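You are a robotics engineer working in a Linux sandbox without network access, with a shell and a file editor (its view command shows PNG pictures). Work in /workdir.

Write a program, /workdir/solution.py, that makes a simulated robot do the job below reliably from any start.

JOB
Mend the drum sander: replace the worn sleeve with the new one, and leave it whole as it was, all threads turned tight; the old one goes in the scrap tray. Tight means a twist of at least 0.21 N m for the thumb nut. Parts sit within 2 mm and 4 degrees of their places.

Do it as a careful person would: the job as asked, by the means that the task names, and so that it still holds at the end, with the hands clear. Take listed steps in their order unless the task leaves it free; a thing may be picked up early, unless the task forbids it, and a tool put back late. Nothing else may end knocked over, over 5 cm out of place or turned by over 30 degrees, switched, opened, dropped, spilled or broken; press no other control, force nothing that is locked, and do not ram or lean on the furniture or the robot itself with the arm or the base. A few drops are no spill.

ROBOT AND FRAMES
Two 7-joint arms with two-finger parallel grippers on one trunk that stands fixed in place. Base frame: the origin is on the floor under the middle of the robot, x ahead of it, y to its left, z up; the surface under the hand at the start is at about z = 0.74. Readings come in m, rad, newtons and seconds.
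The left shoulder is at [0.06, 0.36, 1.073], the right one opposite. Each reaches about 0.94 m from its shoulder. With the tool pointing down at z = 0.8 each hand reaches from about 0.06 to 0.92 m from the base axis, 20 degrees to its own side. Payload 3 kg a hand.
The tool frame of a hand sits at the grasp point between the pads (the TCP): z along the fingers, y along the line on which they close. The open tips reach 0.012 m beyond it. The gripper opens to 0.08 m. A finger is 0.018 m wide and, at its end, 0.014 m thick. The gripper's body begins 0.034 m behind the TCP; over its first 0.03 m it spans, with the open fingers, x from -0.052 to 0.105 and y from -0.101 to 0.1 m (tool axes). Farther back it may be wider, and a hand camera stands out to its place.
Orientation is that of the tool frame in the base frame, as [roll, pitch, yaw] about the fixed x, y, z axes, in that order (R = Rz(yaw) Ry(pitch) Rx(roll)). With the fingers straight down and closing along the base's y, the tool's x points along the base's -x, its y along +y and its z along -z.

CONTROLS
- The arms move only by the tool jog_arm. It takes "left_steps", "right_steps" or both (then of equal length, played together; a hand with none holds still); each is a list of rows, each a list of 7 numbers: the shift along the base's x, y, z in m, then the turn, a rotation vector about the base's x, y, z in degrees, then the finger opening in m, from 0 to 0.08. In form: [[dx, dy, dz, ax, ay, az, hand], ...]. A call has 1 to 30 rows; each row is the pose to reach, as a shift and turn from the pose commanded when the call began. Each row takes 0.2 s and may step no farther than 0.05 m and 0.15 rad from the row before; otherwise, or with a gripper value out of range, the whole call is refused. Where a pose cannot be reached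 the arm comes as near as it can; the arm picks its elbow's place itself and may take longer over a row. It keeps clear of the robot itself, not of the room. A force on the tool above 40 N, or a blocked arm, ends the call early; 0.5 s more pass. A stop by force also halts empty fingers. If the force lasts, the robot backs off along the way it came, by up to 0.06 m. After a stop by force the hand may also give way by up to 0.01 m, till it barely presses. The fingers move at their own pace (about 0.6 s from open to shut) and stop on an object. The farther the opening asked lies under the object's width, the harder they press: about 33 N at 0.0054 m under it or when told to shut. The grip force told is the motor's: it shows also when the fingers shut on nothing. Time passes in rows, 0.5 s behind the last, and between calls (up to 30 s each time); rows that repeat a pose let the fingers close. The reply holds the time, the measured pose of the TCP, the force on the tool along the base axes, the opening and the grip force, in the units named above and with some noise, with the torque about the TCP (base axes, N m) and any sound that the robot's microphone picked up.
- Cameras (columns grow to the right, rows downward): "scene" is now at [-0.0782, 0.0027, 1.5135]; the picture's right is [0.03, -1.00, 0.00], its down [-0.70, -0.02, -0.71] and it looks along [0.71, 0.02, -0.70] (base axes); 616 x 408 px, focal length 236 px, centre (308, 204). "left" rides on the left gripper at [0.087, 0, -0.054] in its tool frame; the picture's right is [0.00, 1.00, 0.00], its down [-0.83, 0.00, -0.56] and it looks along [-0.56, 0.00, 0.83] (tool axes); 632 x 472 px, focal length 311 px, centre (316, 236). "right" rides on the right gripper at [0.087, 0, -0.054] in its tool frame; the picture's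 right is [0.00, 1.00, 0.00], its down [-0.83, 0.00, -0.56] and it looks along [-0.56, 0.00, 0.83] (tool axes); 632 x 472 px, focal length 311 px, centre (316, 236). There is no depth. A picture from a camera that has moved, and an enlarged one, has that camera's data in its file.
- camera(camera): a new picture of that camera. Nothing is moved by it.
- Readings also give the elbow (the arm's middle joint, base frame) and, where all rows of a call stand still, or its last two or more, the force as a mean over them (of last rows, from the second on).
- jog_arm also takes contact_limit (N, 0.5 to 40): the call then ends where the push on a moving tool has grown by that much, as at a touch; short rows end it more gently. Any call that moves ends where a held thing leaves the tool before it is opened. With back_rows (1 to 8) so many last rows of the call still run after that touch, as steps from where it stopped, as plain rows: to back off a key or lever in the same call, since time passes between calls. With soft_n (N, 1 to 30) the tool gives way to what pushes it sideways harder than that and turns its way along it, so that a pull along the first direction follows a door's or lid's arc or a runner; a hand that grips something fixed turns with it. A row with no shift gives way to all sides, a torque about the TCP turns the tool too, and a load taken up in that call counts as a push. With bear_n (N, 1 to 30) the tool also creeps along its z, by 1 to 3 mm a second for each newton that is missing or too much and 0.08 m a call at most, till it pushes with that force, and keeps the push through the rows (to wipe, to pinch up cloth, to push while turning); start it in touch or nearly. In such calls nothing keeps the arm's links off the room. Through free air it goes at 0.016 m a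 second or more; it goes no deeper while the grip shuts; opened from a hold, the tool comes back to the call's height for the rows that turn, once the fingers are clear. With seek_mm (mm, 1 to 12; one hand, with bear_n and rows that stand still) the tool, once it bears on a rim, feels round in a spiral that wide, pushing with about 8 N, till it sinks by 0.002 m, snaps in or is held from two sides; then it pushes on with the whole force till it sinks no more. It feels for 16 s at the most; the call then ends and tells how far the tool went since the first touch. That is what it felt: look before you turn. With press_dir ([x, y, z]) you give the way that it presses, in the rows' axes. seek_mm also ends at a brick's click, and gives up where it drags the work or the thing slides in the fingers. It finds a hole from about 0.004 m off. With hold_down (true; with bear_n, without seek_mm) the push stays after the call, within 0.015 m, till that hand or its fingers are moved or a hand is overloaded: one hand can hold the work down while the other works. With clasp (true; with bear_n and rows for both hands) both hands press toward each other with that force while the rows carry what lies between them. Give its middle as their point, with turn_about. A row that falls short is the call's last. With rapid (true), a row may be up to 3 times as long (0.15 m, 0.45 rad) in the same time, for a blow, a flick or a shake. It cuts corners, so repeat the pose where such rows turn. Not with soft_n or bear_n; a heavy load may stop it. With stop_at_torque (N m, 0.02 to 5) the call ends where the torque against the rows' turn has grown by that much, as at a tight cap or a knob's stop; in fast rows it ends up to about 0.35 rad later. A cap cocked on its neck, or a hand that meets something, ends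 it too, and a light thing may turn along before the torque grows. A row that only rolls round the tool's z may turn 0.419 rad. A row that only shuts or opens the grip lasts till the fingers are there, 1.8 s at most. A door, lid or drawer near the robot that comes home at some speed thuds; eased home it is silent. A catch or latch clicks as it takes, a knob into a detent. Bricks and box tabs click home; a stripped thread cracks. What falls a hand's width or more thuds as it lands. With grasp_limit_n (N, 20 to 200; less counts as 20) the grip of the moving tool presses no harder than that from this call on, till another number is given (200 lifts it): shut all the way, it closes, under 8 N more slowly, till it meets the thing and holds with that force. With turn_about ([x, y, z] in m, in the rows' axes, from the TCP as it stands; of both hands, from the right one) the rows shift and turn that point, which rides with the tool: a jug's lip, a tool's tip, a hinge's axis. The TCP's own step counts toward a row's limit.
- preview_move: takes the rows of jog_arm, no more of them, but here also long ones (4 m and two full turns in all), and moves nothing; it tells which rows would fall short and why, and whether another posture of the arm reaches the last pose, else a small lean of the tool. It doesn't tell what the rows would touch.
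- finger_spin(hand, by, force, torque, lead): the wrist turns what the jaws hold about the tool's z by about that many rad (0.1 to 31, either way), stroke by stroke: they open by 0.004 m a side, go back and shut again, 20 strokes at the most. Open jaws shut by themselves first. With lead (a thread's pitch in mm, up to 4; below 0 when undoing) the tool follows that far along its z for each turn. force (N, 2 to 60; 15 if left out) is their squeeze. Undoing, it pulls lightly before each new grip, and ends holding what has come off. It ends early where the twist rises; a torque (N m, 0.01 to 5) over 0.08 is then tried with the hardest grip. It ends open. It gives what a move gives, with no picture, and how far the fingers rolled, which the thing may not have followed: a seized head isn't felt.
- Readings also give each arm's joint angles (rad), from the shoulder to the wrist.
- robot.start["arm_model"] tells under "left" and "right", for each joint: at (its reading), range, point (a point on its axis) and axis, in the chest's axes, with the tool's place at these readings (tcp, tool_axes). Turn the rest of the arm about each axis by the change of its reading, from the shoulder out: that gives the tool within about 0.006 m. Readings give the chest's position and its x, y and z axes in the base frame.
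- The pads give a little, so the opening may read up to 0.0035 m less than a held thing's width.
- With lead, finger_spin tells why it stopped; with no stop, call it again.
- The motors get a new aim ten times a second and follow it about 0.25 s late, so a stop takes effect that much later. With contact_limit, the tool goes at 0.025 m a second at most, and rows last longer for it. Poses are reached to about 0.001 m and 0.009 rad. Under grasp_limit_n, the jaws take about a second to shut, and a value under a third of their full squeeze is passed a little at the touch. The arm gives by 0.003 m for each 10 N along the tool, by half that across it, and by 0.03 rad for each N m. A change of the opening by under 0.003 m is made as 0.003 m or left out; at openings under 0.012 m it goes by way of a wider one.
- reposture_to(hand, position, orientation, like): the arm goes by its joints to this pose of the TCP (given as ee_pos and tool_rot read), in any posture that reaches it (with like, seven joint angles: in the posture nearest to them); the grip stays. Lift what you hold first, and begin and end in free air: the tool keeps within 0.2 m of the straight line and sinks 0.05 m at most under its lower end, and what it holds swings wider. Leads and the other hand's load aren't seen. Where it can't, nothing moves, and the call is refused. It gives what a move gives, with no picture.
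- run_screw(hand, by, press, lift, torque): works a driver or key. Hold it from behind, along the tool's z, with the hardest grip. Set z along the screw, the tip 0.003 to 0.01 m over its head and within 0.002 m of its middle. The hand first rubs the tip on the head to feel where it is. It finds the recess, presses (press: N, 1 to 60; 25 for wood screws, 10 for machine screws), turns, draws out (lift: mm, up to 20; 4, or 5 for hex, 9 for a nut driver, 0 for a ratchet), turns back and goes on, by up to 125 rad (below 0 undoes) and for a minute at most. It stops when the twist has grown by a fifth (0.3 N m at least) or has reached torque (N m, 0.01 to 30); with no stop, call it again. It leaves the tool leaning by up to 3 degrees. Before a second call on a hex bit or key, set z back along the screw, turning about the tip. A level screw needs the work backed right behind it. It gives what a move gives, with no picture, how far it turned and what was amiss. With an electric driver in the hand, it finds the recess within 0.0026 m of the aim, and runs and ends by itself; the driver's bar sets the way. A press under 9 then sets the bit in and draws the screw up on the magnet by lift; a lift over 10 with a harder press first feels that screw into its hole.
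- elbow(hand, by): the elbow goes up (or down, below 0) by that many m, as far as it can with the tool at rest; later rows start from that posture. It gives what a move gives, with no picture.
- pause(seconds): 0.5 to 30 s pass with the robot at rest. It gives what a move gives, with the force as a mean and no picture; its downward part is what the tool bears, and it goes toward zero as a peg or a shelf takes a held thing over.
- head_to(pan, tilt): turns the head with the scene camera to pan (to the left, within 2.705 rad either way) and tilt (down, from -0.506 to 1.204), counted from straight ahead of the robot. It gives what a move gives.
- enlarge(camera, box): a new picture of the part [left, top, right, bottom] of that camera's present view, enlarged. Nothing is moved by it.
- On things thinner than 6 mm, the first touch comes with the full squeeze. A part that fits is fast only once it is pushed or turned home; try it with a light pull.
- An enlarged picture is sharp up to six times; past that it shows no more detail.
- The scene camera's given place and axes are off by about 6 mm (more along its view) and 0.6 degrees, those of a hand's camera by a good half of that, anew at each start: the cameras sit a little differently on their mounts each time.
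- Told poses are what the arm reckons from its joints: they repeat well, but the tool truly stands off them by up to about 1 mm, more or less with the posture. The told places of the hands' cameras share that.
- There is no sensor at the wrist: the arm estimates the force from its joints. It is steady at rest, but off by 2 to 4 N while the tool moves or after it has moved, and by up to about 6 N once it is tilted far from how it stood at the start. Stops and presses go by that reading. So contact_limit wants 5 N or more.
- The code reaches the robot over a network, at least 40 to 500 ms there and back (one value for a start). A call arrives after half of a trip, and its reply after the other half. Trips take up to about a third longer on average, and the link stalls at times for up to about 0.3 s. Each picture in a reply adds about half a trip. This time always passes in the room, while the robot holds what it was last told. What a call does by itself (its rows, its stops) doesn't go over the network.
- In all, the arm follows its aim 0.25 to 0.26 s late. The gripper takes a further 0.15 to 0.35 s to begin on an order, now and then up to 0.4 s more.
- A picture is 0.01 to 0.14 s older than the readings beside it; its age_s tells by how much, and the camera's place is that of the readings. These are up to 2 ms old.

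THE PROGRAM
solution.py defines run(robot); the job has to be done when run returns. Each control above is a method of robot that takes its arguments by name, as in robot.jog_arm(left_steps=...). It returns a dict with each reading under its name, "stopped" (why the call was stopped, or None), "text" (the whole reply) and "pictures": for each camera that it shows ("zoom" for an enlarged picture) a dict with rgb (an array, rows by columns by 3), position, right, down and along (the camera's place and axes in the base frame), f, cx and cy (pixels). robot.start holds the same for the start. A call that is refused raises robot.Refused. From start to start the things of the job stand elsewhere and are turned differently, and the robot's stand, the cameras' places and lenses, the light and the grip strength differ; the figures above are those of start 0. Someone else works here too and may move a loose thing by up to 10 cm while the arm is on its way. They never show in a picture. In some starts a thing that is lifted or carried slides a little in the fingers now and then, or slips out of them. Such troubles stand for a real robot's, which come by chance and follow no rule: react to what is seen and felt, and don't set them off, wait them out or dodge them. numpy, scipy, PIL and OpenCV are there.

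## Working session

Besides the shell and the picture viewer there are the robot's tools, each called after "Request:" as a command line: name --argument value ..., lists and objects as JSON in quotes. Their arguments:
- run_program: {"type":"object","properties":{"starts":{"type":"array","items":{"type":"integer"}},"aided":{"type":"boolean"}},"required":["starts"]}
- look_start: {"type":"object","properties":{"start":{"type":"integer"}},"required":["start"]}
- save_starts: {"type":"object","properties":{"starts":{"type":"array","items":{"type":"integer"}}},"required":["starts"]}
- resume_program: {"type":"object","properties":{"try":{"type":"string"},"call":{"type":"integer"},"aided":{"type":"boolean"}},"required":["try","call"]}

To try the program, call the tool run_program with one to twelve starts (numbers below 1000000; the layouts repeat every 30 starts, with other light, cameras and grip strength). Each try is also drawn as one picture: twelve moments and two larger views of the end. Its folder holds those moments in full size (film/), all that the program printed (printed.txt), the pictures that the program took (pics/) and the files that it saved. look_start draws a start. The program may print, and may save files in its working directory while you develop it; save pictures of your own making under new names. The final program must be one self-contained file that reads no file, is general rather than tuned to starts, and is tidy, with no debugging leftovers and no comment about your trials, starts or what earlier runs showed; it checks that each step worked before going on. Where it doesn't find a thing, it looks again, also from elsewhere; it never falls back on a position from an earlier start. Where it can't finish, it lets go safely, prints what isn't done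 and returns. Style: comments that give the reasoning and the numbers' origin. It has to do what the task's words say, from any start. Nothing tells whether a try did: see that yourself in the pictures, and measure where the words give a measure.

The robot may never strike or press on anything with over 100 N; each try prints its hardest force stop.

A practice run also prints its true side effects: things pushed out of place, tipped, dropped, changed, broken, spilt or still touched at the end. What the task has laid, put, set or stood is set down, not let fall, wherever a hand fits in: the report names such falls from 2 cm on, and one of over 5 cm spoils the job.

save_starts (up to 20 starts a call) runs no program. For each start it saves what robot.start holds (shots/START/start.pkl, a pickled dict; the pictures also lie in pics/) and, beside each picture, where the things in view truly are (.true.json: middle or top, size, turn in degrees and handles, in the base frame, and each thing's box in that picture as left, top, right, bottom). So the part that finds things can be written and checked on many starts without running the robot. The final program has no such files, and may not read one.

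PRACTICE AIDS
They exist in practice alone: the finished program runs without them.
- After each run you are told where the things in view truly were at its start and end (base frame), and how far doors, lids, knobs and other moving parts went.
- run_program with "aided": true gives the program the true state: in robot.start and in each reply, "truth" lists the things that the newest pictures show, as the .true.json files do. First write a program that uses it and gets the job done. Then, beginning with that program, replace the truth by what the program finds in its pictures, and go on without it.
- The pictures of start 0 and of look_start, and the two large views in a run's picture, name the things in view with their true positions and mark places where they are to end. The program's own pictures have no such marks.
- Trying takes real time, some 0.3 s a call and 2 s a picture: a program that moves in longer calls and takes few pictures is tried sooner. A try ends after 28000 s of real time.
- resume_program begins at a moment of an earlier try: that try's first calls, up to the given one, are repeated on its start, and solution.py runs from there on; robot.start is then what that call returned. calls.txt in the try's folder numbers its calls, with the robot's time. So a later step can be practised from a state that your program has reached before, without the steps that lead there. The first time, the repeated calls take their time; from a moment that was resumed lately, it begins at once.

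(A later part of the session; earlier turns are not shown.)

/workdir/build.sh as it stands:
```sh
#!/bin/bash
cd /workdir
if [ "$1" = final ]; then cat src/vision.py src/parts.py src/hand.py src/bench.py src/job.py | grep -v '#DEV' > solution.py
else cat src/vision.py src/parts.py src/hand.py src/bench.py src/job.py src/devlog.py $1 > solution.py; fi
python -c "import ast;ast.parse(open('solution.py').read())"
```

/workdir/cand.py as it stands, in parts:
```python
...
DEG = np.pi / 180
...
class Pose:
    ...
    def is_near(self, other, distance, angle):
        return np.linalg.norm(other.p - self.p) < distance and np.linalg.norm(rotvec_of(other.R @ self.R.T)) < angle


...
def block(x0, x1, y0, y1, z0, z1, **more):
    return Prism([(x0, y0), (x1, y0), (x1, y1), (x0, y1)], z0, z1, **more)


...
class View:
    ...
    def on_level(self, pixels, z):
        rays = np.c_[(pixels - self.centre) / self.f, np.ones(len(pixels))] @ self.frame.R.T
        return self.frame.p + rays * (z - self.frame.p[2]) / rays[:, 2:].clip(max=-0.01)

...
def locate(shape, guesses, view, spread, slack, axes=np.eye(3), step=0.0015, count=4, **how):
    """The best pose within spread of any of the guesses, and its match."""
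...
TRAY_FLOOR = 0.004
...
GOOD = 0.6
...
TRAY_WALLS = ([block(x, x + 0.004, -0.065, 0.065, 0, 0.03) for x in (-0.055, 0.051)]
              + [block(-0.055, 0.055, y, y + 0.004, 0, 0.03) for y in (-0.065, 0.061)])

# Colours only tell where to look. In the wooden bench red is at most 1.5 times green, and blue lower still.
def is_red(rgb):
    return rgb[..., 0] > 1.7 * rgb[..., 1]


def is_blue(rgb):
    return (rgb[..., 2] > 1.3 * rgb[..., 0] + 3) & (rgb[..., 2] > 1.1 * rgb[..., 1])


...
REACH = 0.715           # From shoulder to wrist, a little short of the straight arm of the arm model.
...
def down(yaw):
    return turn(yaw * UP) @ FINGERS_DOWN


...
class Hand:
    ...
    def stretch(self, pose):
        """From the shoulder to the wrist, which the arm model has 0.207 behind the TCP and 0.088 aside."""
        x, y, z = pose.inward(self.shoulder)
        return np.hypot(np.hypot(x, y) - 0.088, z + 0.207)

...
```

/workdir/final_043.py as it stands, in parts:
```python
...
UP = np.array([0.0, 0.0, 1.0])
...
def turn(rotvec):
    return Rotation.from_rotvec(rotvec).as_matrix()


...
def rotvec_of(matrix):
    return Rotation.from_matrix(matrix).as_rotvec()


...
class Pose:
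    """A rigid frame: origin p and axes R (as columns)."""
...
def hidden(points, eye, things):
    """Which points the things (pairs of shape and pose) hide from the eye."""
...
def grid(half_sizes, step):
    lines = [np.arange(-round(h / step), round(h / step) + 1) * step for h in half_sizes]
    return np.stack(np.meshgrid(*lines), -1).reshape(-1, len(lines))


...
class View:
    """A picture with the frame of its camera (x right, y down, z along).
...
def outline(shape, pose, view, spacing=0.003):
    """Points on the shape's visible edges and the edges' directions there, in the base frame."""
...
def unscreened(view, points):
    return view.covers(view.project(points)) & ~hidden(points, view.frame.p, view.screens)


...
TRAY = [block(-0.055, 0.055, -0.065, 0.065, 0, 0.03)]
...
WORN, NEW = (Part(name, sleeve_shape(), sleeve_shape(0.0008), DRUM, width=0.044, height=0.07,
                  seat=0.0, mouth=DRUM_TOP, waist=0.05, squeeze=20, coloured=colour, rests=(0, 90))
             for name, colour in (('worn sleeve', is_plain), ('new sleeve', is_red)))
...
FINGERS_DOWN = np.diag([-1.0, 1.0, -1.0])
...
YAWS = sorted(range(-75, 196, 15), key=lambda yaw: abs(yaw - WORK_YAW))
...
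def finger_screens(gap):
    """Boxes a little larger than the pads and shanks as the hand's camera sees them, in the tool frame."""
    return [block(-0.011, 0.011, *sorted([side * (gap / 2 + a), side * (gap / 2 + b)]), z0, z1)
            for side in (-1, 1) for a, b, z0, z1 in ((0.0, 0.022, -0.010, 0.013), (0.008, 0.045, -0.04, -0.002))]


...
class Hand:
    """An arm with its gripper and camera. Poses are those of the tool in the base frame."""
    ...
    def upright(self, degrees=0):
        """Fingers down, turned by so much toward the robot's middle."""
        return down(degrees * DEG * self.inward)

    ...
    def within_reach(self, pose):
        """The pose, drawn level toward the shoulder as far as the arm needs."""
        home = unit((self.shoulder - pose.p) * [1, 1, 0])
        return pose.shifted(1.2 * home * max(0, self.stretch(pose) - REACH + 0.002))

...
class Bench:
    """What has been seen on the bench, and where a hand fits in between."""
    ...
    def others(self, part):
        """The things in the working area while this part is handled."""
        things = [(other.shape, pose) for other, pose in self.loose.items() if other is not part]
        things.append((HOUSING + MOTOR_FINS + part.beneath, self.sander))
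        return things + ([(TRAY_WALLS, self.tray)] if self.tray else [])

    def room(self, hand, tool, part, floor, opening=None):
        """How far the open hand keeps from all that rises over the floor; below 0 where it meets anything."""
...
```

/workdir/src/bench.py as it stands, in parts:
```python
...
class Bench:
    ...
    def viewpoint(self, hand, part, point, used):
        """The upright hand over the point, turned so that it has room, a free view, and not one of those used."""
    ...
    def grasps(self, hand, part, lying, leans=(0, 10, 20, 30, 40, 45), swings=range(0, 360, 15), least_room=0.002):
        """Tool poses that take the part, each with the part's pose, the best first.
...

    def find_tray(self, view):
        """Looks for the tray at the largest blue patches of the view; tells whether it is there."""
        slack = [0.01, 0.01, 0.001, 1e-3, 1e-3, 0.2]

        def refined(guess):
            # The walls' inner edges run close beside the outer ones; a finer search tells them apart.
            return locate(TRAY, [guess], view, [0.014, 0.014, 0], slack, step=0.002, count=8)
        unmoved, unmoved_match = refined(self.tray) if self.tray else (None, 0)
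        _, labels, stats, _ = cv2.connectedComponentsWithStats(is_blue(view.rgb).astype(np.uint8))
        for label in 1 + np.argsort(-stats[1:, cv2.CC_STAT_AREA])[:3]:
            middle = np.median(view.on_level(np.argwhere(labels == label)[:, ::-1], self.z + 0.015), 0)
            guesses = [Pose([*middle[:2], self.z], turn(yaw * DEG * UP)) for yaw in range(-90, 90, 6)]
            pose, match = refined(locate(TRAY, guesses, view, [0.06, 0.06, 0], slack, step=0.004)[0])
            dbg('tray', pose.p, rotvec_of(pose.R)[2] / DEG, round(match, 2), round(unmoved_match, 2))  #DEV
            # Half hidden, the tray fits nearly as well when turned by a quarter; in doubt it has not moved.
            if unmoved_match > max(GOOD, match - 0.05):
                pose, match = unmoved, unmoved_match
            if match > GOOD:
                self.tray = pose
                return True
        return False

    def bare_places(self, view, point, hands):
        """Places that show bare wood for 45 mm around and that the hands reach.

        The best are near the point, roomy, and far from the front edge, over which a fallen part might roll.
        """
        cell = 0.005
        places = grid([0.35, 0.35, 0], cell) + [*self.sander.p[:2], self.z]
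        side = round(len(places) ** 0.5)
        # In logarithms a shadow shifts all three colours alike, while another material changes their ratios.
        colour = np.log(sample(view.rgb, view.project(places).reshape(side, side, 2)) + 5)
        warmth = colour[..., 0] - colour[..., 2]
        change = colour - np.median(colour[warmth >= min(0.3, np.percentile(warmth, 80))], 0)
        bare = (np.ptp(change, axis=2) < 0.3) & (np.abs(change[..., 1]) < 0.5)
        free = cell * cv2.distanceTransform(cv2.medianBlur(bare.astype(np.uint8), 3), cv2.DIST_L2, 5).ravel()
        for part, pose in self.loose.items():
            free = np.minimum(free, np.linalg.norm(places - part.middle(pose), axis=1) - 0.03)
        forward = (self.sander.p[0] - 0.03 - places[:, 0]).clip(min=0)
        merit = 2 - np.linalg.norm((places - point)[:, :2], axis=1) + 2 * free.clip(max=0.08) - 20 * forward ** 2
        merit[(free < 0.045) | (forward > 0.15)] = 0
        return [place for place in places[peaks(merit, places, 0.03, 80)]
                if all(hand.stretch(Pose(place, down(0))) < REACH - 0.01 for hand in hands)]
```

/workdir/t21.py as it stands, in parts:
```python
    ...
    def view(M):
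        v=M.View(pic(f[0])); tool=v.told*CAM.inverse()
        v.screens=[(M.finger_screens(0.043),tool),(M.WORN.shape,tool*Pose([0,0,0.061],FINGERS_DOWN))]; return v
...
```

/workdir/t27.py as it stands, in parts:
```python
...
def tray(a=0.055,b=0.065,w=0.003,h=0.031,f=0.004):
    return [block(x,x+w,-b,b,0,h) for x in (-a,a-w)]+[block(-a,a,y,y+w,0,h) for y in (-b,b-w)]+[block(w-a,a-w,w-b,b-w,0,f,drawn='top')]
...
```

```bash
cd /workdir && cat > t28.py <<'E'
import numpy as np
from final_043 import *
CAM=Pose([0.087,0,-0.054],turn(rotvec_of(np.column_stack([[0,1,0],[-0.83,0,-0.56],[-0.56,0,0.83]]))))
def mk(side):
    h=Hand.__new__(Hand); h.side=side; h.inward=1 if side=='right' else -1; h.shoulder=np.array([0.06,-0.36*h.inward,1.073]); h.camera=CAM; h.part=WORN; h.held=Pose([0,0,0.061],FINGERS_DOWN); return h
def vp(b,hand,part,point,half,wt,fing):
    around = point + grid([half, half, 0], half/11)
    def merit(tool):
        load = [(hand.part.shape, tool * hand.held)]+([(finger_screens(part.width),tool)] if fing else [])
        blocked = hidden(around, (tool * hand.camera).p, b.others(part) + load).mean()
        return b.room(hand, tool, part, b.z) - wt * blocked
    above = np.array([*point[:2], point[2] + hand.held.p[2] + 0.03])
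    C=[(back,yaw,hand.within_reach(Pose(above, hand.upright(yaw)) * Pose([back, 0, 0]))) for back in (0, 0.1) for yaw in YAWS]
    return max(C,key=lambda c:merit(c[2])),C
def vis(b,h,tool):
    c=tool*CAM
    v=View(dict(right=c.R[:,0],down=c.R[:,1],along=c.R[:,2],position=c.p,f=311,cx=316,cy=236,rgb=np.zeros((472,632,3))),screens=[(finger_screens(0.043),tool),(WORN.shape,tool*h.held)])
    return unscreened(v,outline(TRAY,b.tray,v)[0]).mean()
for x,y,side in ((0.7,-0.105,'right'),(0.7,-0.055,'left'),(0.7,0.045,'left'),(0.65,-0.005,'left')):
    b=Bench(Pose([x,y,0.796])); b.tray=Pose([x-0.03,y+0.27,0.74]); h=mk(side)
    for half,wt,fing in ((0.022,0.015,0),(0.06,0.015,0),(0.06,0.015,1)):
        (back,yaw,tool),C=vp(b,h,WORN,b.tray.p+0.03*UP,half,wt,fing)
        print(x,y,side,half,fing,'->',back,yaw,'room %.3f vis %.2f'%(b.room(h,tool,WORN,b.z),vis(b,h,tool)))
    if side=='right':
        for back,yaw,tool in C: print('   ',back,yaw,tool.p.round(3),'room %.3f vis %.2f'%(b.room(h,tool,WORN,b.z),vis(b,h,tool)))
E
python3 t28.py
```

```text
0.7 -0.105 right 0.022 0 -> 0.1 -75 room 0.020 vis 0.47
0.7 -0.105 right 0.06 0 -> 0.1 -75 room 0.020 vis 0.47
0.7 -0.105 right 0.06 1 -> 0.1 -75 room 0.020 vis 0.47
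    0 45 [0.667 0.162 0.861] room -0.015 vis 0.87
    0 30 [0.667 0.162 0.861] room -0.002 vis 0.86
    0 60 [0.667 0.162 0.861] room -0.020 vis 0.84
    0 15 [0.667 0.162 0.861] room 0.006 vis 0.88
    0 75 [0.667 0.162 0.861] room -0.018 vis 0.86
    0 0 [0.667 0.162 0.861] room 0.006 vis 0.89
    0 90 [0.667 0.162 0.861] room -0.008 vis 0.88
    0 -15 [0.667 0.162 0.861] room 0.006 vis 0.88
    0 105 [0.667 0.162 0.861] room -0.014 vis 0.85
    0 -30 [0.667 0.162 0.861] room -0.002 vis 0.86
    0 120 [0.667 0.162 0.861] room -0.014 vis 0.84
    0 -45 [0.667 0.162 0.861] room -0.015 vis 0.85
    0 135 [0.667 0.162 0.861] room -0.006 vis 0.87
    0 -60 [0.667 0.162 0.861] room -0.020 vis 0.85
    0 150 [0.667 0.162 0.861] room -0.012 vis 0.87
    0 -75 [0.667 0.162 0.861] room -0.018 vis 0.87
    0 165 [0.667 0.162 0.861] room -0.016 vis 0.88
    0 180 [0.667 0.162 0.861] room -0.012 vis 0.90
    0 195 [0.667 0.162 0.861] room -0.016 vis 0.88
    0.1 45 [0.599 0.094 0.861] room 0.020 vis 0.30
    0.1 30 [0.583 0.115 0.861] room 0.020 vis 0.38
    0.1 60 [0.62  0.078 0.861] room 0.020 vis 0.32
    0.1 15 [0.573 0.139 0.861] room 0.020 vis 0.37
    0.1 75 [0.644 0.068 0.861] room 0.005 vis 0.37
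    0.1 0 [0.57  0.165 0.861] room 0.020 vis 0.37
    0.1 90 [0.67  0.065 0.861] room -0.011 vis 0.38
    0.1 -15 [0.573 0.191 0.861] room 0.020 vis 0.37
    0.1 105 [0.696 0.068 0.861] room -0.031 vis 0.37
    0.1 -30 [0.583 0.215 0.861] room 0.020 vis 0.38
    0.1 120 [0.72  0.078 0.861] room -0.051 vis 0.32
    0.1 -45 [0.597 0.233 0.861] room 0.020 vis 0.30
    0.1 135 [0.723 0.083 0.861] room -0.061 vis 0.37
    0.1 -60 [0.597 0.227 0.861] room 0.020 vis 0.36
    0.1 150 [0.715 0.087 0.861] room -0.040 vis 0.45
    0.1 -75 [0.601 0.216 0.861] room 0.020 vis 0.47
    0.1 165 [0.704 0.095 0.861] room -0.036 vis 0.56
    0.1 180 [0.691 0.106 0.861] room -0.036 vis 0.81
    0.1 195 [0.677 0.121 0.861] room -0.026 vis 0.84
0.7 -0.055 left 0.022 0 -> 0 0 room 0.017 vis 0.89
0.7 -0.055 left 0.06 0 -> 0 0 room 0.017 vis 0.89
0.7 -0.055 left 0.06 1 -> 0 0 room 0.017 vis 0.89
0.7 0.045 left 0.022 0 -> 0 0 room 0.020 vis 0.89
0.7 0.045 left 0.06 0 -> 0 0 room 0.020 vis 0.89
0.7 0.045 left 0.06 1 -> 0 0 room 0.020 vis 0.89
0.65 -0.005 left 0.022 0 -> 0 0 room 0.020 vis 0.89
0.65 -0.005 left 0.06 0 -> 0 0 room 0.020 vis 0.89
0.65 -0.005 left 0.06 1 -> 0 0 room 0.020 vis 0.89
```

```bash
cd /workdir && sed -i 's/for back in (0, 0.1) for yaw/for back in (0, 0.025, 0.1) for yaw/; s/^    if side==.right.:/    if 0:/' t28.py && python3 t28.py; grep -n "TRAY" src/*.py; grep -n -A14 "def viewpoint" src/bench.py
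```

```text
0.7 -0.105 right 0.022 0 -> 0.1 -75 room 0.020 vis 0.47
0.7 -0.105 right 0.06 0 -> 0.1 -75 room 0.020 vis 0.47
0.7 -0.105 right 0.06 1 -> 0.025 15 room 0.020 vis 0.83
0.7 -0.055 left 0.022 0 -> 0 0 room 0.017 vis 0.89
0.7 -0.055 left 0.06 0 -> 0.025 0 room 0.020 vis 0.81
0.7 -0.055 left 0.06 1 -> 0.025 -15 room 0.020 vis 0.83
0.7 0.045 left 0.022 0 -> 0 0 room 0.020 vis 0.89
0.7 0.045 left 0.06 0 -> 0 0 room 0.020 vis 0.89
0.7 0.045 left 0.06 1 -> 0 0 room 0.020 vis 0.89
0.65 -0.005 left 0.022 0 -> 0 0 room 0.020 vis 0.89
0.65 -0.005 left 0.06 0 -> 0 0 room 0.020 vis 0.89
0.65 -0.005 left 0.06 1 -> 0 0 room 0.020 vis 0.89
src/bench.py:35:        return self.sander.p[2] + z + TRAY_FLOOR * self.in_tray(points)
src/bench.py:41:        return things + ([(TRAY_WALLS, self.tray)] if self.tray else [])
src/bench.py:203:            return locate(TRAY, [guess], view, [0.014, 0.014, 0], slack, step=0.002, count=8)
src/bench.py:209:            pose, match = refined(locate(TRAY, guesses, view, [0.06, 0.06, 0], slack, step=0.004)[0])
src/job.py:507:        pose = self.set_down(hand, [tray.outward([x, 0, TRAY_FLOOR]) for x in (0, -0.012)])
src/parts.py:13:TRAY_FLOOR = 0.004
src/parts.py:59:TRAY = [block(-0.055, 0.055, -0.065, 0.065, 0, 0.03)]
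src/parts.py:60:TRAY_WALLS = ([block(x, x + 0.004, -0.065, 0.065, 0, 0.03) for x in (-0.055, 0.051)]
86:    def viewpoint(self, hand, part, point, used):
87-        """The upright hand over the point, turned so that it has room, a free view, and not one of those used."""
88-        around = point + grid([part.width / 2, part.width / 2, 0], 0.002)
89-
90-        def merit(tool):
91-            load = [(hand.part.shape, tool * hand.held)] if hand.part else []
92-            blocked = hidden(around, (tool * hand.camera).p, self.others(part) + load).mean()
93-            stale = any(tool.is_near(other, 0.15, 70 * DEG) for other in used)
94-            return self.room(hand, tool, part, self.z) - 0.015 * max(blocked, 0.5 * stale)
95-        above = np.array([*point[:2], point[2] + hand.held.p[2] + 0.03 if hand.part else self.clear_z])
96-        return max((hand.within_reach(Pose(above, hand.upright(yaw)) * Pose([back, 0, 0]))
97-                    for back in (0, 0.1) for yaw in YAWS), key=merit)
98-
99-    def grasps(self, hand, part, lying, leans=(0, 10, 20, 30, 40, 45), swings=range(0, 360, 15), least_room=0.002):
100-        """Tool poses that take the part, each with the part's pose, the best first.
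```

```bash
cd /workdir && python3 - <<'E'
s=open('src/bench.py').read()
a=s.index("    def find_tray(self, view):"); b=s.index("    def bare_places")
s=s[:a]+'''    def find_tray(self, view):
        """Looks for the tray at the largest blue patches of the view; tells whether it is there."""
        _, labels, stats, _ = cv2.connectedComponentsWithStats(is_blue(view.rgb).astype(np.uint8))
        for label in 1 + np.argsort(-stats[1:, cv2.CC_STAT_AREA])[:3]:
            middle = np.median(view.on_level(np.argwhere(labels == label)[:, ::-1], self.z + 0.015), 0)
            guesses = [Pose([*middle[:2], self.z], turn(yaw * DEG * UP)) for yaw in range(-90, 90, 6)]
            slack = [0.01, 0.01, 0.001, 1e-3, 1e-3, 0.2]
            rough, _ = locate(TRAY, guesses, view, [0.06, 0.06, 0], slack, step=0.004)
            # A finer search tells the walls' inner edges from the outer ones, and the long sides from the short.
            fits = [locate(TRAY, [rough * Pose(R=turn(yaw * DEG * UP))], view, [0.02, 0.02, 0], slack,
                           step=0.002, count=8) for yaw in (0, 90)]
            pose, match = max(fits, key=lambda result: result[1])
            dbg('tray', pose.p, rotvec_of(pose.R)[2] / DEG, round(match, 2))  #DEV
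            if match > GOOD:
                self.tray = pose
                return True
        return False

'''+s[b:]
a=s.index("    def viewpoint("); b=s.index("    def grasps(")
s=s[:a]+'''    def viewpoint(self, hand, part, point, used):
        """The upright hand over the point, turned so that it has room, a free view, and not one of those used."""
        if hand.part:   # It stays low with its load, and has to see past that to the whole width of the tray.
            z, half, backs = point[2] + hand.held.p[2] + 0.03, 0.06, (0, 0.025, 0.1)
        else:
            z, half, backs = self.clear_z, part.width / 2, (0, 0.1)
        around = point + grid([half, half, 0], half / 10)

        def merit(tool):
            load = [(hand.part.shape, tool * hand.held), (finger_screens(hand.gap), tool)] if hand.part else []
            blocked = hidden(around, (tool * hand.camera).p, self.others(part) + load).mean()
            stale = any(tool.is_near(other, 0.15, 70 * DEG) for other in used)
            return self.room(hand, tool, part, self.z) - 0.015 * max(blocked, 0.5 * stale)
        return max((hand.within_reach(Pose([*point[:2], z], hand.upright(yaw)) * Pose([back, 0, 0]))
                    for back in backs for yaw in YAWS), key=merit)

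'''+s[b:]
open('src/bench.py','w').write(s)
s=open('src/parts.py').read()
a=s.index("TRAY = [block"); b=s.index("\n\n\n# Colours only")
s=s[:a]+'''TRAY_WALLS = ([block(x, x + 0.003, -0.065, 0.065, 0, 0.031) for x in (-0.055, 0.052)]
              + [block(-0.055, 0.055, y, y + 0.003, 0, 0.031) for y in (-0.065, 0.062)])
TRAY = TRAY_WALLS + [block(-0.052, 0.052, -0.062, 0.062, 0, TRAY_FLOOR, drawn='top')]'''+s[b:]
open('src/parts.py','w').write(s)
E
cat src/vision.py src/parts.py src/hand.py src/bench.py src/job.py | grep -v '#DEV' > cand.py; diff final_043.py cand.py; awk 'length>120' cand.py | wc -l
cat > t29.py <<'E'
# the chosen viewpoint in all layouts, and false trays where none is in view
import json,glob,numpy as np
from PIL import Image
from cand import *
CAM=Pose([0.087,0,-0.054],turn(rotvec_of(np.column_stack([[0,1,0],[-0.83,0,-0.56],[-0.56,0,0.83]]))))
def mk(side):
    h=Hand.__new__(Hand); h.side=side; h.inward=1 if side=='right' else -1; h.shoulder=np.array([0.06,-0.36*h.inward,1.073]); h.camera=CAM; h.part=WORN; h.held=Pose([0,0,0.061],FINGERS_DOWN); h.readings={side+'_finger_gap':0.042}; return h
def vis(b,h,tool):
    c=tool*CAM
    v=View(dict(right=c.R[:,0],down=c.R[:,1],along=c.R[:,2],position=c.p,f=311,cx=316,cy=236,rgb=np.zeros((472,632,3))),screens=[(finger_screens(0.043),tool),(WORN.shape,tool*h.held)])
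    return unscreened(v,outline(TRAY,b.tray,v)[0]).mean()
L={}
for s in range(30):
    T=json.load(open(f'shots/{s}/pics/000_scene.true.json')); T=T if isinstance(T,list) else T.get('things',T)
    t=[x for x in T if x['name']=='scrap tray']
    if t: L.setdefault(tuple(np.round((t[0].get('middle') or t[0].get('top'))[:2],3).tolist()),[]).append(s)
for (x,y),ss in L.items():
    b=Bench(Pose([x+0.03,y-0.27,0.796])); b.tray=Pose([x,y,0.74])
    def strain(h):
        st=[h.stretch(Pose(p,down(0))) for p in (b.sander.p,b.tray.p)]; return st[0]>REACH-0.01,max(st)
    h=min((mk('left'),mk('right')),key=strain)
    out=[]
    for d in ([0,0,0],[0.008,0,0],[0,0.008,0],[-0.008,0,0]):
        tool=b.viewpoint(h,WORN,b.tray.p+d+0.03*UP,()); out.append('%.3f/%.2f'%(b.room(h,tool,WORN,b.z),vis(b,h,tool)))
    print(x,y,h.side,*out,ss)
E
python3 t29.py
```

```text
394,396c394,396
< TRAY = [block(-0.055, 0.055, -0.065, 0.065, 0, 0.03)]
< TRAY_WALLS = ([block(x, x + 0.004, -0.065, 0.065, 0, 0.03) for x in (-0.055, 0.051)]
<               + [block(-0.055, 0.055, y, y + 0.004, 0, 0.03) for y in (-0.065, 0.061)])
---
> TRAY_WALLS = ([block(x, x + 0.003, -0.065, 0.065, 0, 0.031) for x in (-0.055, 0.052)]
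>               + [block(-0.055, 0.055, y, y + 0.003, 0, 0.031) for y in (-0.065, 0.062)])
> TRAY = TRAY_WALLS + [block(-0.052, 0.052, -0.062, 0.062, 0, TRAY_FLOOR, drawn='top')]
824c824,828
<         around = point + grid([part.width / 2, part.width / 2, 0], 0.002)
---
>         if hand.part:   # It stays low with its load, and has to see past that to the whole width of the tray.
>             z, half, backs = point[2] + hand.held.p[2] + 0.03, 0.06, (0, 0.025, 0.1)
>         else:
>             z, half, backs = self.clear_z, part.width / 2, (0, 0.1)
>         around = point + grid([half, half, 0], half / 10)
827c831
<             load = [(hand.part.shape, tool * hand.held)] if hand.part else []
---
>             load = [(hand.part.shape, tool * hand.held), (finger_screens(hand.gap), tool)] if hand.part else []
831,833c835,836
<         above = np.array([*point[:2], point[2] + hand.held.p[2] + 0.03 if hand.part else self.clear_z])
<         return max((hand.within_reach(Pose(above, hand.upright(yaw)) * Pose([back, 0, 0]))
<                     for back in (0, 0.1) for yaw in YAWS), key=merit)
---
>         return max((hand.within_reach(Pose([*point[:2], z], hand.upright(yaw)) * Pose([back, 0, 0]))
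>                     for back in backs for yaw in YAWS), key=merit)
939,941c942,946
<             pose, _ = locate(TRAY, guesses, view, [0.06, 0.06, 0], slack, step=0.004)
<             # The walls' inner edges run close beside the outer ones; a finer search tells them apart.
<             pose, match = locate(TRAY, [pose], view, [0.014, 0.014, 0], slack, step=0.002, count=8)
---
>             rough, _ = locate(TRAY, guesses, view, [0.06, 0.06, 0], slack, step=0.004)
>             # A finer search tells the walls' inner edges from the outer ones, and the long sides from the short.
>             fits = [locate(TRAY, [rough * Pose(R=turn(yaw * DEG * UP))], view, [0.02, 0.02, 0], slack,
>                            step=0.002, count=8) for yaw in (0, 90)]
>             pose, match = max(fits, key=lambda result: result[1])
0
0.62 0.265 left 0.020/0.86 0.020/0.81 0.020/0.86 0.020/0.86 [0, 1, 15, 20, 24]
0.67 0.315 left 0.020/0.86 0.020/0.81 0.020/0.86 0.020/0.86 [2, 18, 29]
0.67 0.215 left 0.020/0.80 0.020/0.81 0.020/0.79 0.020/0.86 [3, 4, 8, 11, 13, 14, 16, 17, 25, 26, 27, 28]
0.62 0.315 left 0.020/0.86 0.020/0.81 0.020/0.86 0.020/0.86 [5]
0.62 0.215 left 0.020/0.80 0.020/0.81 0.020/0.79 0.020/0.86 [6, 19, 23]
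0.67 0.165 right 0.020/0.80 0.019/0.84 0.020/0.79 0.020/0.78 [7]
0.67 0.265 left 0.020/0.86 0.020/0.81 0.020/0.86 0.020/0.86 [9, 10, 12]
0.67 0.365 left 0.020/0.86 0.020/0.87 0.020/0.86 0.020/0.86 [21]
0.62 0.165 left 0.020/0.80 0.020/0.81 0.020/0.79 0.020/0.86 [22]
```

```bash
cd /workdir && ./build.sh final && cmp solution.py cand.py && cp solution.py final_050.py && echo built; grep -c -E "DEV|dbg|truth|open\(|Spy" solution.py
```

```text
built
0
```

Request:
run_program --starts '[487,499,500,501,502,503,504,505,509,515,517,519]' --aided false

```text
start 487: the program ran to its end; ended at 829 s after 252 calls; force stops 0; side effects: none; picture: runs/050_start487/film.png
truly, at the start (base frame, m): new sleeve middle [0.574, -0.368, 0.775], turned 0.0 degrees; clamp washer middle [0.7, -0.105, 0.868], turned -90.0 degrees; thumb nut middle [0.7, -0.105, 0.881], turned -90.0 degrees; worn sleeve middle [0.7, -0.105, 0.831], turned -90.0 degrees; scrap tray top [0.67, 0.165, 0.744], turned -90.0 degrees; scrap tray middle [0.67, 0.165, 0.755], turned -90.0 degrees; sander leaflet middle [0.86, 0.274, 0.873], turned -86.0 degrees
truly, at the end (base frame, m): new sleeve middle [0.699, -0.104, 0.831], turned -1.0 degrees; clamp washer middle [0.699, -0.104, 0.868], turned -96.0 degrees; thumb nut middle [0.699, -0.105, 0.881], turned -159.0 degrees; worn sleeve middle [0.686, 0.158, 0.779], turned -120.0 degrees; scrap tray top [0.67, 0.165, 0.744], turned -90.0 degrees
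truly, parts that move: white mailer tuck flap turns from 90 (shut) to 0 (open) degrees: -0 at the start, -0 to -0 on the way, -0 at the end; white mailer lid turns from 90 (shut) to 0 (open) degrees: -0 at the start, -0 to -0 on the way, -0 at the end; white mailer left lid wing turns from 90 (shut) to 0 (open) degrees: 0 at the start, 0 to 0 on the way, 0 at the end; white mailer right lid wing turns from 90 (shut) to 0 (open) degrees: 0 at the start, 0 to 0 on the way, 0 at the end; white mailer back wall turns from 90 (shut) to 0 (open) degrees: -0 at the start, -0 to -0 on the way, -0 at the end; white mailer left back ear turns from 90 (shut) to 0 (open) degrees: 0 at the start, 0 to 0 on the way, 0 at the end; white mailer right back ear turns from 90 (shut) to 0 (open) degrees: 0 at the start, 0 to 0 on the way, 0 at the end
Done: the new sleeve is on, the thumb nut is tight, and the worn sleeve is in the scrap tray.

start 499: the program ran to its end; ended at 788 s after 244 calls; force stops 0; side effects: none; picture: runs/050_start499/film.png
truly, at the start (base frame, m): new sleeve middle [0.673, -0.246, 0.775], turned 110.0 degrees; clamp washer middle [0.65, -0.055, 0.868], turned -90.0 degrees; thumb nut middle [0.65, -0.055, 0.881], turned -90.0 degrees; worn sleeve middle [0.65, -0.055, 0.831], turned -90.0 degrees; scrap tray top [0.62, 0.215, 0.744], turned -90.0 degrees; scrap tray middle [0.62, 0.215, 0.755], turned -90.0 degrees; drum sander middle [0.677, -0.055, 0.813], turned -90.0 degrees; sander leaflet middle [0.822, 0.34, 0.873], turned -93.0 degrees
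truly, at the end (base frame, m): new sleeve middle [0.649, -0.055, 0.831], turned 162.0 degrees; clamp washer middle [0.65, -0.055, 0.868], turned -78.0 degrees; thumb nut middle [0.65, -0.055, 0.881], turned -176.0 degrees; worn sleeve middle [0.62, 0.217, 0.779], turned -44.0 degrees; scrap tray top [0.62, 0.215, 0.744], turned -90.0 degrees; scrap tray middle [0.62, 0.215, 0.755], turned -90.0 degrees
truly, parts that move: white mailer tuck flap turns from 90 (shut) to 0 (open) degrees: -0 at the start, -0 to -0 on the way, -0 at the end; white mailer lid turns from 90 (shut) to 0 (open) degrees: -0 at the start, -0 to -0 on the way, -0 at the end; white mailer left lid wing turns from 90 (shut) to 0 (open) degrees: 0 at the start, 0 to 0 on the way, 0 at the end; white mailer right lid wing turns from 90 (shut) to 0 (open) degrees: 0 at the start, 0 to 0 on the way, 0 at the end; white mailer back wall turns from 90 (shut) to 0 (open) degrees: -0 at the start, -0 to -0 on the way, -0 at the end; white mailer left back ear turns from 90 (shut) to 0 (open) degrees: 0 at the start, 0 to 0 on the way, 0 at the end; white mailer right back ear turns from 90 (shut) to 0 (open) degrees: 0 at the start, 0 to 0 on the way, 0 at the end; white mailer left inner wall turns from 90 (shut) to 0 (open) degrees: 0 at the start, 0 to 0 on the way, 0 at the end
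Done: the new sleeve is on, the thumb nut is tight, and the worn sleeve is in the scrap tray.

start 500: the program ran to its end; ended at 789 s after 243 calls; force stops 0; side effects: none; picture: runs/050_start500/film.png
truly, at the start (base frame, m): new sleeve middle [0.663, -0.188, 0.775], turned -46.0 degrees; clamp washer middle [0.65, -0.005, 0.868], turned -90.0 degrees; thumb nut middle [0.65, -0.005, 0.881], turned -90.0 degrees; worn sleeve middle [0.65, -0.005, 0.831], turned -90.0 degrees; scrap tray top [0.62, 0.265, 0.744], turned -90.0 degrees; mailer leaflet middle [0.833, -0.395, 0.873], turned 90.0 degrees; drum sander middle [0.677, -0.005, 0.813], turned -90.0 degrees; scrap tray middle [0.62, 0.265, 0.755], turned -90.0 degrees; sander leaflet middle [0.81, 0.391, 0.873], turned -93.0 degrees
truly, at the end (base frame, m): new sleeve middle [0.65, -0.005, 0.831], turned -11.0 degrees; clamp washer middle [0.65, -0.004, 0.868], turned -178.0 degrees; thumb nut middle [0.65, -0.005, 0.881], turned -135.0 degrees; worn sleeve middle [0.62, 0.264, 0.779], turned -60.0 degrees; scrap tray top [0.62, 0.265, 0.744], turned -90.0 degrees; scrap tray middle [0.62, 0.265, 0.755], turned -90.0 degrees; sander leaflet middle [0.81, 0.391, 0.873], turned -93.0 degrees
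truly, parts that move: white mailer tuck flap turns from 90 (shut) to 0 (open) degrees: -0 at the start, -0 to -0 on the way, -0 at the end; white mailer lid turns from 90 (shut) to 0 (open) degrees: -0 at the start, -0 to -0 on the way, -0 at the end; white mailer left lid wing turns from 90 (shut) to 0 (open) degrees: 0 at the start, 0 to 0 on the way, 0 at the end; white mailer right lid wing turns from 90 (shut) to 0 (open) degrees: 0 at the start, 0 to 0 on the way, 0 at the end; white mailer back wall turns from 90 (shut) to 0 (open) degrees: -0 at the start, -0 to -0 on the way, -0 at the end; white mailer left back ear turns from 90 (shut) to 0 (open) degrees: 0 at the start, 0 to 0 on the way, 0 at the end; white mailer right back ear turns from 90 (shut) to 0 (open) degrees: 0 at the start, 0 to 0 on the way, 0 at the end; white mailer left inner wall turns from 90 (shut) to 0 (open) degrees: 0 at the start, 0 to 0 on the way, 0 at the end
Done: the new sleeve is on, the thumb nut is tight, and the worn sleeve is in the scrap tray.

start 501: the program ran to its end; ended at 843 s after 229 calls; force stops 0; side effects: none; picture: runs/050_start501/film.png
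truly, at the start (base frame, m): new sleeve middle [0.648, -0.146, 0.775], turned -92.0 degrees; clamp washer middle [0.7, 0.095, 0.868], turned -90.0 degrees; thumb nut middle [0.7, 0.095, 0.881], turned -90.0 degrees; worn sleeve middle [0.7, 0.095, 0.831], turned -90.0 degrees; scrap tray top [0.67, 0.365, 0.744], turned -90.0 degrees; scrap tray middle [0.67, 0.365, 0.755], turned -90.0 degrees; mailer leaflet middle [0.883, -0.295, 0.873], turned 90.0 degrees; drum sander middle [0.727, 0.095, 0.813], turned -90.0 degrees; sander leaflet middle [0.927, 0.495, 0.873], turned -89.0 degrees
truly, at the end (base frame, m): new sleeve middle [0.7, 0.095, 0.831], turned -100.0 degrees; clamp washer middle [0.7, 0.094, 0.868], turned -102.0 degrees; thumb nut middle [0.7, 0.095, 0.881], turned -156.0 degrees; worn sleeve middle [0.671, 0.365, 0.779], turned -60.0 degrees; scrap tray top [0.67, 0.365, 0.744], turned -90.0 degrees; scrap tray middle [0.67, 0.365, 0.755], turned -90.0 degrees
truly, parts that move: white mailer tuck flap turns from 90 (shut) to 0 (open) degrees: -0 at the start, -0 to -0 on the way, -0 at the end; white mailer lid turns from 90 (shut) to 0 (open) degrees: -0 at the start, -0 to -0 on the way, -0 at the end; white mailer left lid wing turns from 90 (shut) to 0 (open) degrees: 0 at the start, 0 to 0 on the way, 0 at the end; white mailer right lid wing turns from 90 (shut) to 0 (open) degrees: 0 at the start, 0 to 0 on the way, 0 at the end; white mailer back wall turns from 90 (shut) to 0 (open) degrees: -0 at the start, -0 to -0 on the way, -0 at the end; white mailer left back ear turns from 90 (shut) to 0 (open) degrees: 0 at the start, 0 to 0 on the way, 0 at the end; white mailer right back ear turns from 90 (shut) to 0 (open) degrees: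 0 at the start, 0 to 0 on the way, 0 at the end
Done: the new sleeve is on, the thumb nut is tight, and the worn sleeve is in the scrap tray.

start 502: the program ran to its end; ended at 859 s after 281 calls; force stops 0; side effects: none; picture: runs/050_start502/film.png
truly, at the start (base frame, m): new sleeve middle [0.492, -0.2, 0.775], turned 95.0 degrees; clamp washer middle [0.65, -0.105, 0.868], turned -90.0 degrees; thumb nut middle [0.65, -0.105, 0.881], turned -90.0 degrees; worn sleeve middle [0.65, -0.105, 0.831], turned -90.0 degrees; scrap tray top [0.62, 0.165, 0.744], turned -90.0 degrees; scrap tray middle [0.62, 0.165, 0.755], turned -90.0 degrees; sander leaflet middle [0.824, 0.294, 0.873], turned -89.0 degrees; drum sander middle [0.677, -0.105, 0.813], turned -90.0 degrees; mailer leaflet middle [0.833, -0.495, 0.873], turned 90.0 degrees
truly, at the end (base frame, m): new sleeve middle [0.649, -0.105, 0.831], turned 87.0 degrees; clamp washer middle [0.65, -0.106, 0.868], turned -91.0 degrees; thumb nut middle [0.649, -0.105, 0.881], turned -175.0 degrees; worn sleeve middle [0.61, 0.165, 0.779], turned -60.0 degrees; scrap tray top [0.62, 0.165, 0.744], turned -90.0 degrees
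truly, parts that move: white mailer tuck flap turns from 90 (shut) to 0 (open) degrees: -0 at the start, -0 to -0 on the way, -0 at the end; white mailer lid turns from 90 (shut) to 0 (open) degrees: -0 at the start, -0 to -0 on the way, -0 at the end; white mailer left lid wing turns from 90 (shut) to 0 (open) degrees: 0 at the start, 0 to 0 on the way, 0 at the end; white mailer right lid wing turns from 90 (shut) to 0 (open) degrees: 0 at the start, 0 to 0 on the way, 0 at the end; white mailer back wall turns from 90 (shut) to 0 (open) degrees: -0 at the start, -0 to -0 on the way, -0 at the end; white mailer left back ear turns from 90 (shut) to 0 (open) degrees: 0 at the start, 0 to 0 on the way, 0 at the end; white mailer right back ear turns from 90 (shut) to 0 (open) degrees: 0 at the start, 0 to 0 on the way, 0 at the end
Trouble: stopped in row 3 (right hand): the held thing left the tool; the commanded pose is now the measured one
Trouble: the thumb nut is not in the fingers
Done: the new sleeve is on, the thumb nut is tight, and the worn sleeve is in the scrap tray.

start 503: the program ran to its end; ended at 820 s after 252 calls; force stops 0; side effects: none; picture: runs/050_start503/film.png
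truly, at the start (base frame, m): new sleeve middle [0.555, -0.216, 0.775], turned 176.0 degrees; clamp washer middle [0.65, -0.055, 0.868], turned -90.0 degrees; thumb nut middle [0.65, -0.055, 0.881], turned -90.0 degrees; worn sleeve middle [0.65, -0.055, 0.831], turned -90.0 degrees; scrap tray top [0.62, 0.215, 0.744], turned -90.0 degrees; scrap tray middle [0.62, 0.215, 0.755], turned -90.0 degrees; drum sander middle [0.677, -0.055, 0.813], turned -90.0 degrees; sander leaflet middle [0.811, 0.327, 0.873], turned -85.0 degrees
truly, at the end (base frame, m): new sleeve middle [0.649, -0.056, 0.831], turned 168.0 degrees; clamp washer middle [0.649, -0.055, 0.868], turned -12.0 degrees; thumb nut middle [0.649, -0.055, 0.881], turned -164.0 degrees; worn sleeve middle [0.621, 0.214, 0.779], turned -45.0 degrees; scrap tray top [0.62, 0.215, 0.744], turned -90.0 degrees; scrap tray middle [0.62, 0.215, 0.755], turned -90.0 degrees; sander leaflet middle [0.811, 0.327, 0.873], turned -85.0 degrees
truly, parts that move: white mailer tuck flap turns from 90 (shut) to 0 (open) degrees: -0 at the start, -0 to -0 on the way, -0 at the end; white mailer lid turns from 90 (shut) to 0 (open) degrees: -0 at the start, -0 to -0 on the way, -0 at the end; white mailer left lid wing turns from 90 (shut) to 0 (open) degrees: 0 at the start, 0 to 0 on the way, 0 at the end; white mailer right lid wing turns from 90 (shut) to 0 (open) degrees: 0 at the start, 0 to 0 on the way, 0 at the end; white mailer back wall turns from 90 (shut) to 0 (open) degrees: -0 at the start, -0 to -0 on the way, -0 at the end; white mailer left back ear turns from 90 (shut) to 0 (open) degrees: 0 at the start, 0 to 0 on the way, 0 at the end; white mailer right back ear turns from 90 (shut) to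 0 (open) degrees: 0 at the start, 0 to 0 on the way, 0 at the end
Done: the new sleeve is on, the thumb nut is tight, and the worn sleeve is in the scrap tray.

start 504: the program ran to its end; ended at 857 s after 248 calls; force stops 0; side effects: none; picture: runs/050_start504/film.png
truly, at the start (base frame, m): new sleeve middle [0.517, -0.229, 0.775], turned 123.0 degrees; clamp washer middle [0.65, -0.005, 0.868], turned -90.0 degrees; thumb nut middle [0.65, -0.005, 0.881], turned -90.0 degrees; worn sleeve middle [0.65, -0.005, 0.831], turned -90.0 degrees; scrap tray top [0.62, 0.265, 0.744], turned -90.0 degrees; scrap tray middle [0.62, 0.265, 0.755], turned -90.0 degrees; sander leaflet middle [0.84, 0.378, 0.873], turned -88.0 degrees; drum sander middle [0.677, -0.005, 0.813], turned -90.0 degrees
truly, at the end (base frame, m): new sleeve middle [0.649, -0.004, 0.831], turned 117.0 degrees; clamp washer middle [0.649, -0.005, 0.868], turned -27.0 degrees; thumb nut middle [0.649, -0.005, 0.881], turned 174.0 degrees; worn sleeve middle [0.621, 0.265, 0.779], turned -44.0 degrees; scrap tray top [0.62, 0.265, 0.744], turned -90.0 degrees; scrap tray middle [0.62, 0.265, 0.755], turned -90.0 degrees
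truly, parts that move: white mailer tuck flap turns from 90 (shut) to 0 (open) degrees: -0 at the start, -0 to -0 on the way, -0 at the end; white mailer lid turns from 90 (shut) to 0 (open) degrees: -0 at the start, -0 to -0 on the way, -0 at the end; white mailer left lid wing turns from 90 (shut) to 0 (open) degrees: 0 at the start, 0 to 0 on the way, 0 at the end; white mailer right lid wing turns from 90 (shut) to 0 (open) degrees: 0 at the start, 0 to 0 on the way, 0 at the end; white mailer back wall turns from 90 (shut) to 0 (open) degrees: -0 at the start, -0 to -0 on the way, -0 at the end; white mailer left back ear turns from 90 (shut) to 0 (open) degrees: 0 at the start, 0 to 0 on the way, 0 at the end; white mailer right back ear turns from 90 (shut) to 0 (open) degrees: 0 at the start, 0 to 0 on the way, 0 at the end
Done: the new sleeve is on, the thumb nut is tight, and the worn sleeve is in the scrap tray.

start 505: the program ran to its end; ended at 884 s after 253 calls; force stops 0; side effects: none; picture: runs/050_start505/film.png
truly, at the start (base frame, m): new sleeve middle [0.531, -0.193, 0.775], turned 16.0 degrees; clamp washer middle [0.7, -0.055, 0.868], turned -90.0 degrees; thumb nut middle [0.7, -0.055, 0.881], turned -90.0 degrees; worn sleeve middle [0.7, -0.055, 0.831], turned -90.0 degrees; scrap tray top [0.67, 0.215, 0.744], turned -90.0 degrees; scrap tray middle [0.67, 0.215, 0.755], turned -90.0 degrees; drum sander middle [0.727, -0.055, 0.813], turned -90.0 degrees; mailer leaflet middle [0.883, -0.445, 0.873], turned 90.0 degrees
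truly, at the end (base frame, m): new sleeve middle [0.7, -0.055, 0.831], turned 15.0 degrees; clamp washer middle [0.7, -0.055, 0.868], turned -87.0 degrees; thumb nut middle [0.699, -0.055, 0.881], turned -158.0 degrees; worn sleeve middle [0.67, 0.213, 0.779], turned -61.0 degrees; scrap tray top [0.67, 0.215, 0.744], turned -90.0 degrees; scrap tray middle [0.67, 0.215, 0.755], turned -90.0 degrees
truly, parts that move: white mailer tuck flap turns from 90 (shut) to 0 (open) degrees: -0 at the start, -0 to -0 on the way, -0 at the end; white mailer lid turns from 90 (shut) to 0 (open) degrees: -0 at the start, -0 to -0 on the way, -0 at the end; white mailer left lid wing turns from 90 (shut) to 0 (open) degrees: 0 at the start, 0 to 0 on the way, 0 at the end; white mailer right lid wing turns from 90 (shut) to 0 (open) degrees: 0 at the start, 0 to 0 on the way, 0 at the end; white mailer back wall turns from 90 (shut) to 0 (open) degrees: -0 at the start, -0 to -0 on the way, -0 at the end; white mailer left back ear turns from 90 (shut) to 0 (open) degrees: 0 at the start, 0 to 0 on the way, 0 at the end; white mailer right back ear turns from 90 (shut) to 0 (open) degrees: 0 at the start, 0 to 0 on the way, 0 at the end
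Done: the new sleeve is on, the thumb nut is tight, and the worn sleeve is in the scrap tray.

start 509: the program ran to its end; ended at 892 s after 235 calls; force stops 0; side effects: none; picture: runs/050_start509/film.png
truly, at the start (base frame, m): new sleeve middle [0.669, -0.2, 0.775], turned 14.0 degrees; clamp washer middle [0.7, 0.045, 0.868], turned -90.0 degrees; thumb nut middle [0.7, 0.045, 0.881], turned -90.0 degrees; worn sleeve middle [0.7, 0.045, 0.831], turned -90.0 degrees; scrap tray top [0.67, 0.315, 0.744], turned -90.0 degrees; scrap tray middle [0.67, 0.315, 0.755], turned -90.0 degrees
truly, at the end (base frame, m): new sleeve middle [0.699, 0.045, 0.831], turned 32.0 degrees; clamp washer middle [0.699, 0.045, 0.868], turned -116.0 degrees; thumb nut middle [0.699, 0.045, 0.881], turned 86.0 degrees; worn sleeve middle [0.67, 0.315, 0.779], turned -60.0 degrees; scrap tray top [0.67, 0.315, 0.744], turned -90.0 degrees; scrap tray middle [0.67, 0.315, 0.755], turned -90.0 degrees
truly, parts that move: white mailer tuck flap turns from 90 (shut) to 0 (open) degrees: -0 at the start, -0 to -0 on the way, -0 at the end; white mailer lid turns from 90 (shut) to 0 (open) degrees: -0 at the start, -0 to -0 on the way, -0 at the end; white mailer left lid wing turns from 90 (shut) to 0 (open) degrees: 0 at the start, 0 to 0 on the way, 0 at the end; white mailer right lid wing turns from 90 (shut) to 0 (open) degrees: 0 at the start, 0 to 0 on the way, 0 at the end; white mailer back wall turns from 90 (shut) to 0 (open) degrees: -0 at the start, -0 to -0 on the way, -0 at the end; white mailer left back ear turns from 90 (shut) to 0 (open) degrees: 0 at the start, 0 to 0 on the way, 0 at the end; white mailer right back ear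 turns from 90 (shut) to 0 (open) degrees: 0 at the start, 0 to 0 on the way, 0 at the end
Done: the new sleeve is on, the thumb nut is tight, and the worn sleeve is in the scrap tray.

start 515: the program ran to its end; ended at 818 s after 235 calls; force stops 0; side effects: none; picture: runs/050_start515/film.png
truly, at the start (base frame, m): new sleeve middle [0.514, -0.158, 0.775], turned -62.0 degrees; clamp washer middle [0.65, 0.045, 0.868], turned -90.0 degrees; thumb nut middle [0.65, 0.045, 0.881], turned -90.0 degrees; worn sleeve middle [0.65, 0.045, 0.831], turned -90.0 degrees; scrap tray top [0.62, 0.315, 0.744], turned -90.0 degrees; scrap tray middle [0.62, 0.315, 0.755], turned -90.0 degrees; drum sander middle [0.677, 0.045, 0.813], turned -90.0 degrees; sander leaflet middle [0.881, 0.436, 0.873], turned -94.0 degrees
truly, at the end (base frame, m): new sleeve middle [0.649, 0.045, 0.831], turned -57.0 degrees; clamp washer middle [0.65, 0.044, 0.868], turned -94.0 degrees; thumb nut middle [0.65, 0.045, 0.881], turned -158.0 degrees; worn sleeve middle [0.621, 0.315, 0.779], turned -45.0 degrees; scrap tray top [0.62, 0.315, 0.744], turned -90.0 degrees; scrap tray middle [0.62, 0.315, 0.755], turned -90.0 degrees
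truly, parts that move: white mailer tuck flap turns from 90 (shut) to 0 (open) degrees: -0 at the start, -0 to -0 on the way, -0 at the end; white mailer lid turns from 90 (shut) to 0 (open) degrees: -0 at the start, -0 to -0 on the way, -0 at the end; white mailer left lid wing turns from 90 (shut) to 0 (open) degrees: 0 at the start, 0 to 0 on the way, 0 at the end; white mailer right lid wing turns from 90 (shut) to 0 (open) degrees: 0 at the start, 0 to 0 on the way, 0 at the end; white mailer back wall turns from 90 (shut) to 0 (open) degrees: -0 at the start, -0 to -0 on the way, -0 at the end; white mailer left back ear turns from 90 (shut) to 0 (open) degrees: 0 at the start, 0 to 0 on the way, 0 at the end; white mailer right back ear turns from 90 (shut) to 0 (open) degrees: 0 at the start, 0 to 0 on the way, 0 at the end
Done: the new sleeve is on, the thumb nut is tight, and the worn sleeve is in the scrap tray.

start 517: the program ran to its end; ended at 862 s after 257 calls; force stops 0; side effects: none; picture: runs/050_start517/film.png
truly, at the start (base frame, m): new sleeve middle [0.574, -0.368, 0.775], turned 0.0 degrees; clamp washer middle [0.7, -0.105, 0.868], turned -90.0 degrees; thumb nut middle [0.7, -0.105, 0.881], turned -90.0 degrees; worn sleeve middle [0.7, -0.105, 0.831], turned -90.0 degrees; scrap tray top [0.67, 0.165, 0.744], turned -90.0 degrees; scrap tray middle [0.67, 0.165, 0.755], turned -90.0 degrees; sander leaflet middle [0.86, 0.274, 0.873], turned -86.0 degrees
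truly, at the end (base frame, m): new sleeve middle [0.699, -0.105, 0.831], turned -8.0 degrees; clamp washer middle [0.699, -0.104, 0.868], turned -86.0 degrees; thumb nut middle [0.699, -0.105, 0.881], turned -151.0 degrees; worn sleeve middle [0.677, 0.166, 0.779], turned -120.0 degrees; scrap tray top [0.67, 0.165, 0.744], turned -90.0 degrees
truly, parts that move: white mailer tuck flap turns from 90 (shut) to 0 (open) degrees: -0 at the start, -0 to -0 on the way, -0 at the end; white mailer lid turns from 90 (shut) to 0 (open) degrees: -0 at the start, -0 to -0 on the way, -0 at the end; white mailer left lid wing turns from 90 (shut) to 0 (open) degrees: 0 at the start, 0 to 0 on the way, 0 at the end; white mailer right lid wing turns from 90 (shut) to 0 (open) degrees: 0 at the start, 0 to 0 on the way, 0 at the end; white mailer back wall turns from 90 (shut) to 0 (open) degrees: -0 at the start, -0 to -0 on the way, -0 at the end; white mailer left back ear turns from 90 (shut) to 0 (open) degrees: 0 at the start, 0 to 0 on the way, 0 at the end; white mailer right back ear turns from 90 (shut) to 0 (open) degrees: 0 at the start, 0 to 0 on the way, 0 at the end
Trouble: the new sleeve is no longer where it was
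Done: the new sleeve is on, the thumb nut is tight, and the worn sleeve is in the scrap tray.

start 519: the program ran to its end; ended at 816 s after 242 calls; force stops 0; side effects: none; picture: runs/050_start519/film.png
truly, at the start (base frame, m): new sleeve middle [0.532, -0.21, 0.775], turned -63.0 degrees; clamp washer middle [0.7, -0.005, 0.868], turned -90.0 degrees; thumb nut middle [0.7, -0.005, 0.881], turned -90.0 degrees; worn sleeve middle [0.7, -0.005, 0.831], turned -90.0 degrees; scrap tray top [0.67, 0.265, 0.744], turned -90.0 degrees; scrap tray middle [0.67, 0.265, 0.755], turned -90.0 degrees; drum sander middle [0.727, -0.005, 0.813], turned -90.0 degrees; sander leaflet middle [0.854, 0.388, 0.873], turned -93.0 degrees; white mailer tuck flap middle [0.897, 0.025, 0.741], turned to -0.0 degrees (shut 90.0, open 0.0)
truly, at the end (base frame, m): new sleeve middle [0.7, -0.005, 0.831], turned -56.0 degrees; clamp washer middle [0.7, -0.005, 0.868], turned -79.0 degrees; thumb nut middle [0.7, -0.005, 0.881], turned -137.0 degrees; worn sleeve middle [0.671, 0.264, 0.779], turned -60.0 degrees; scrap tray top [0.67, 0.265, 0.744], turned -90.0 degrees; scrap tray middle [0.67, 0.265, 0.755], turned -90.0 degrees
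truly, parts that move: white mailer tuck flap turns from 90 (shut) to 0 (open) degrees: -0 at the start, -0 to -0 on the way, -0 at the end; white mailer lid turns from 90 (shut) to 0 (open) degrees: -0 at the start, -0 to -0 on the way, -0 at the end; white mailer left lid wing turns from 90 (shut) to 0 (open) degrees: 0 at the start, 0 to 0 on the way, 0 at the end; white mailer right lid wing turns from 90 (shut) to 0 (open) degrees: 0 at the start, 0 to 0 on the way, 0 at the end; white mailer back wall turns from 90 (shut) to 0 (open) degrees: -0 at the start, -0 to -0 on the way, -0 at the end; white mailer left back ear turns from 90 (shut) to 0 (open) degrees: 0 at the start, 0 to 0 on the way, 0 at the end; white mailer right back ear turns from 90 (shut) to 0 (open) degrees: 0 at the start, 0 to 0 on the way, 0 at the end
Done: the new sleeve is on, the thumb nut is tight, and the worn sleeve is in the scrap tray.
```

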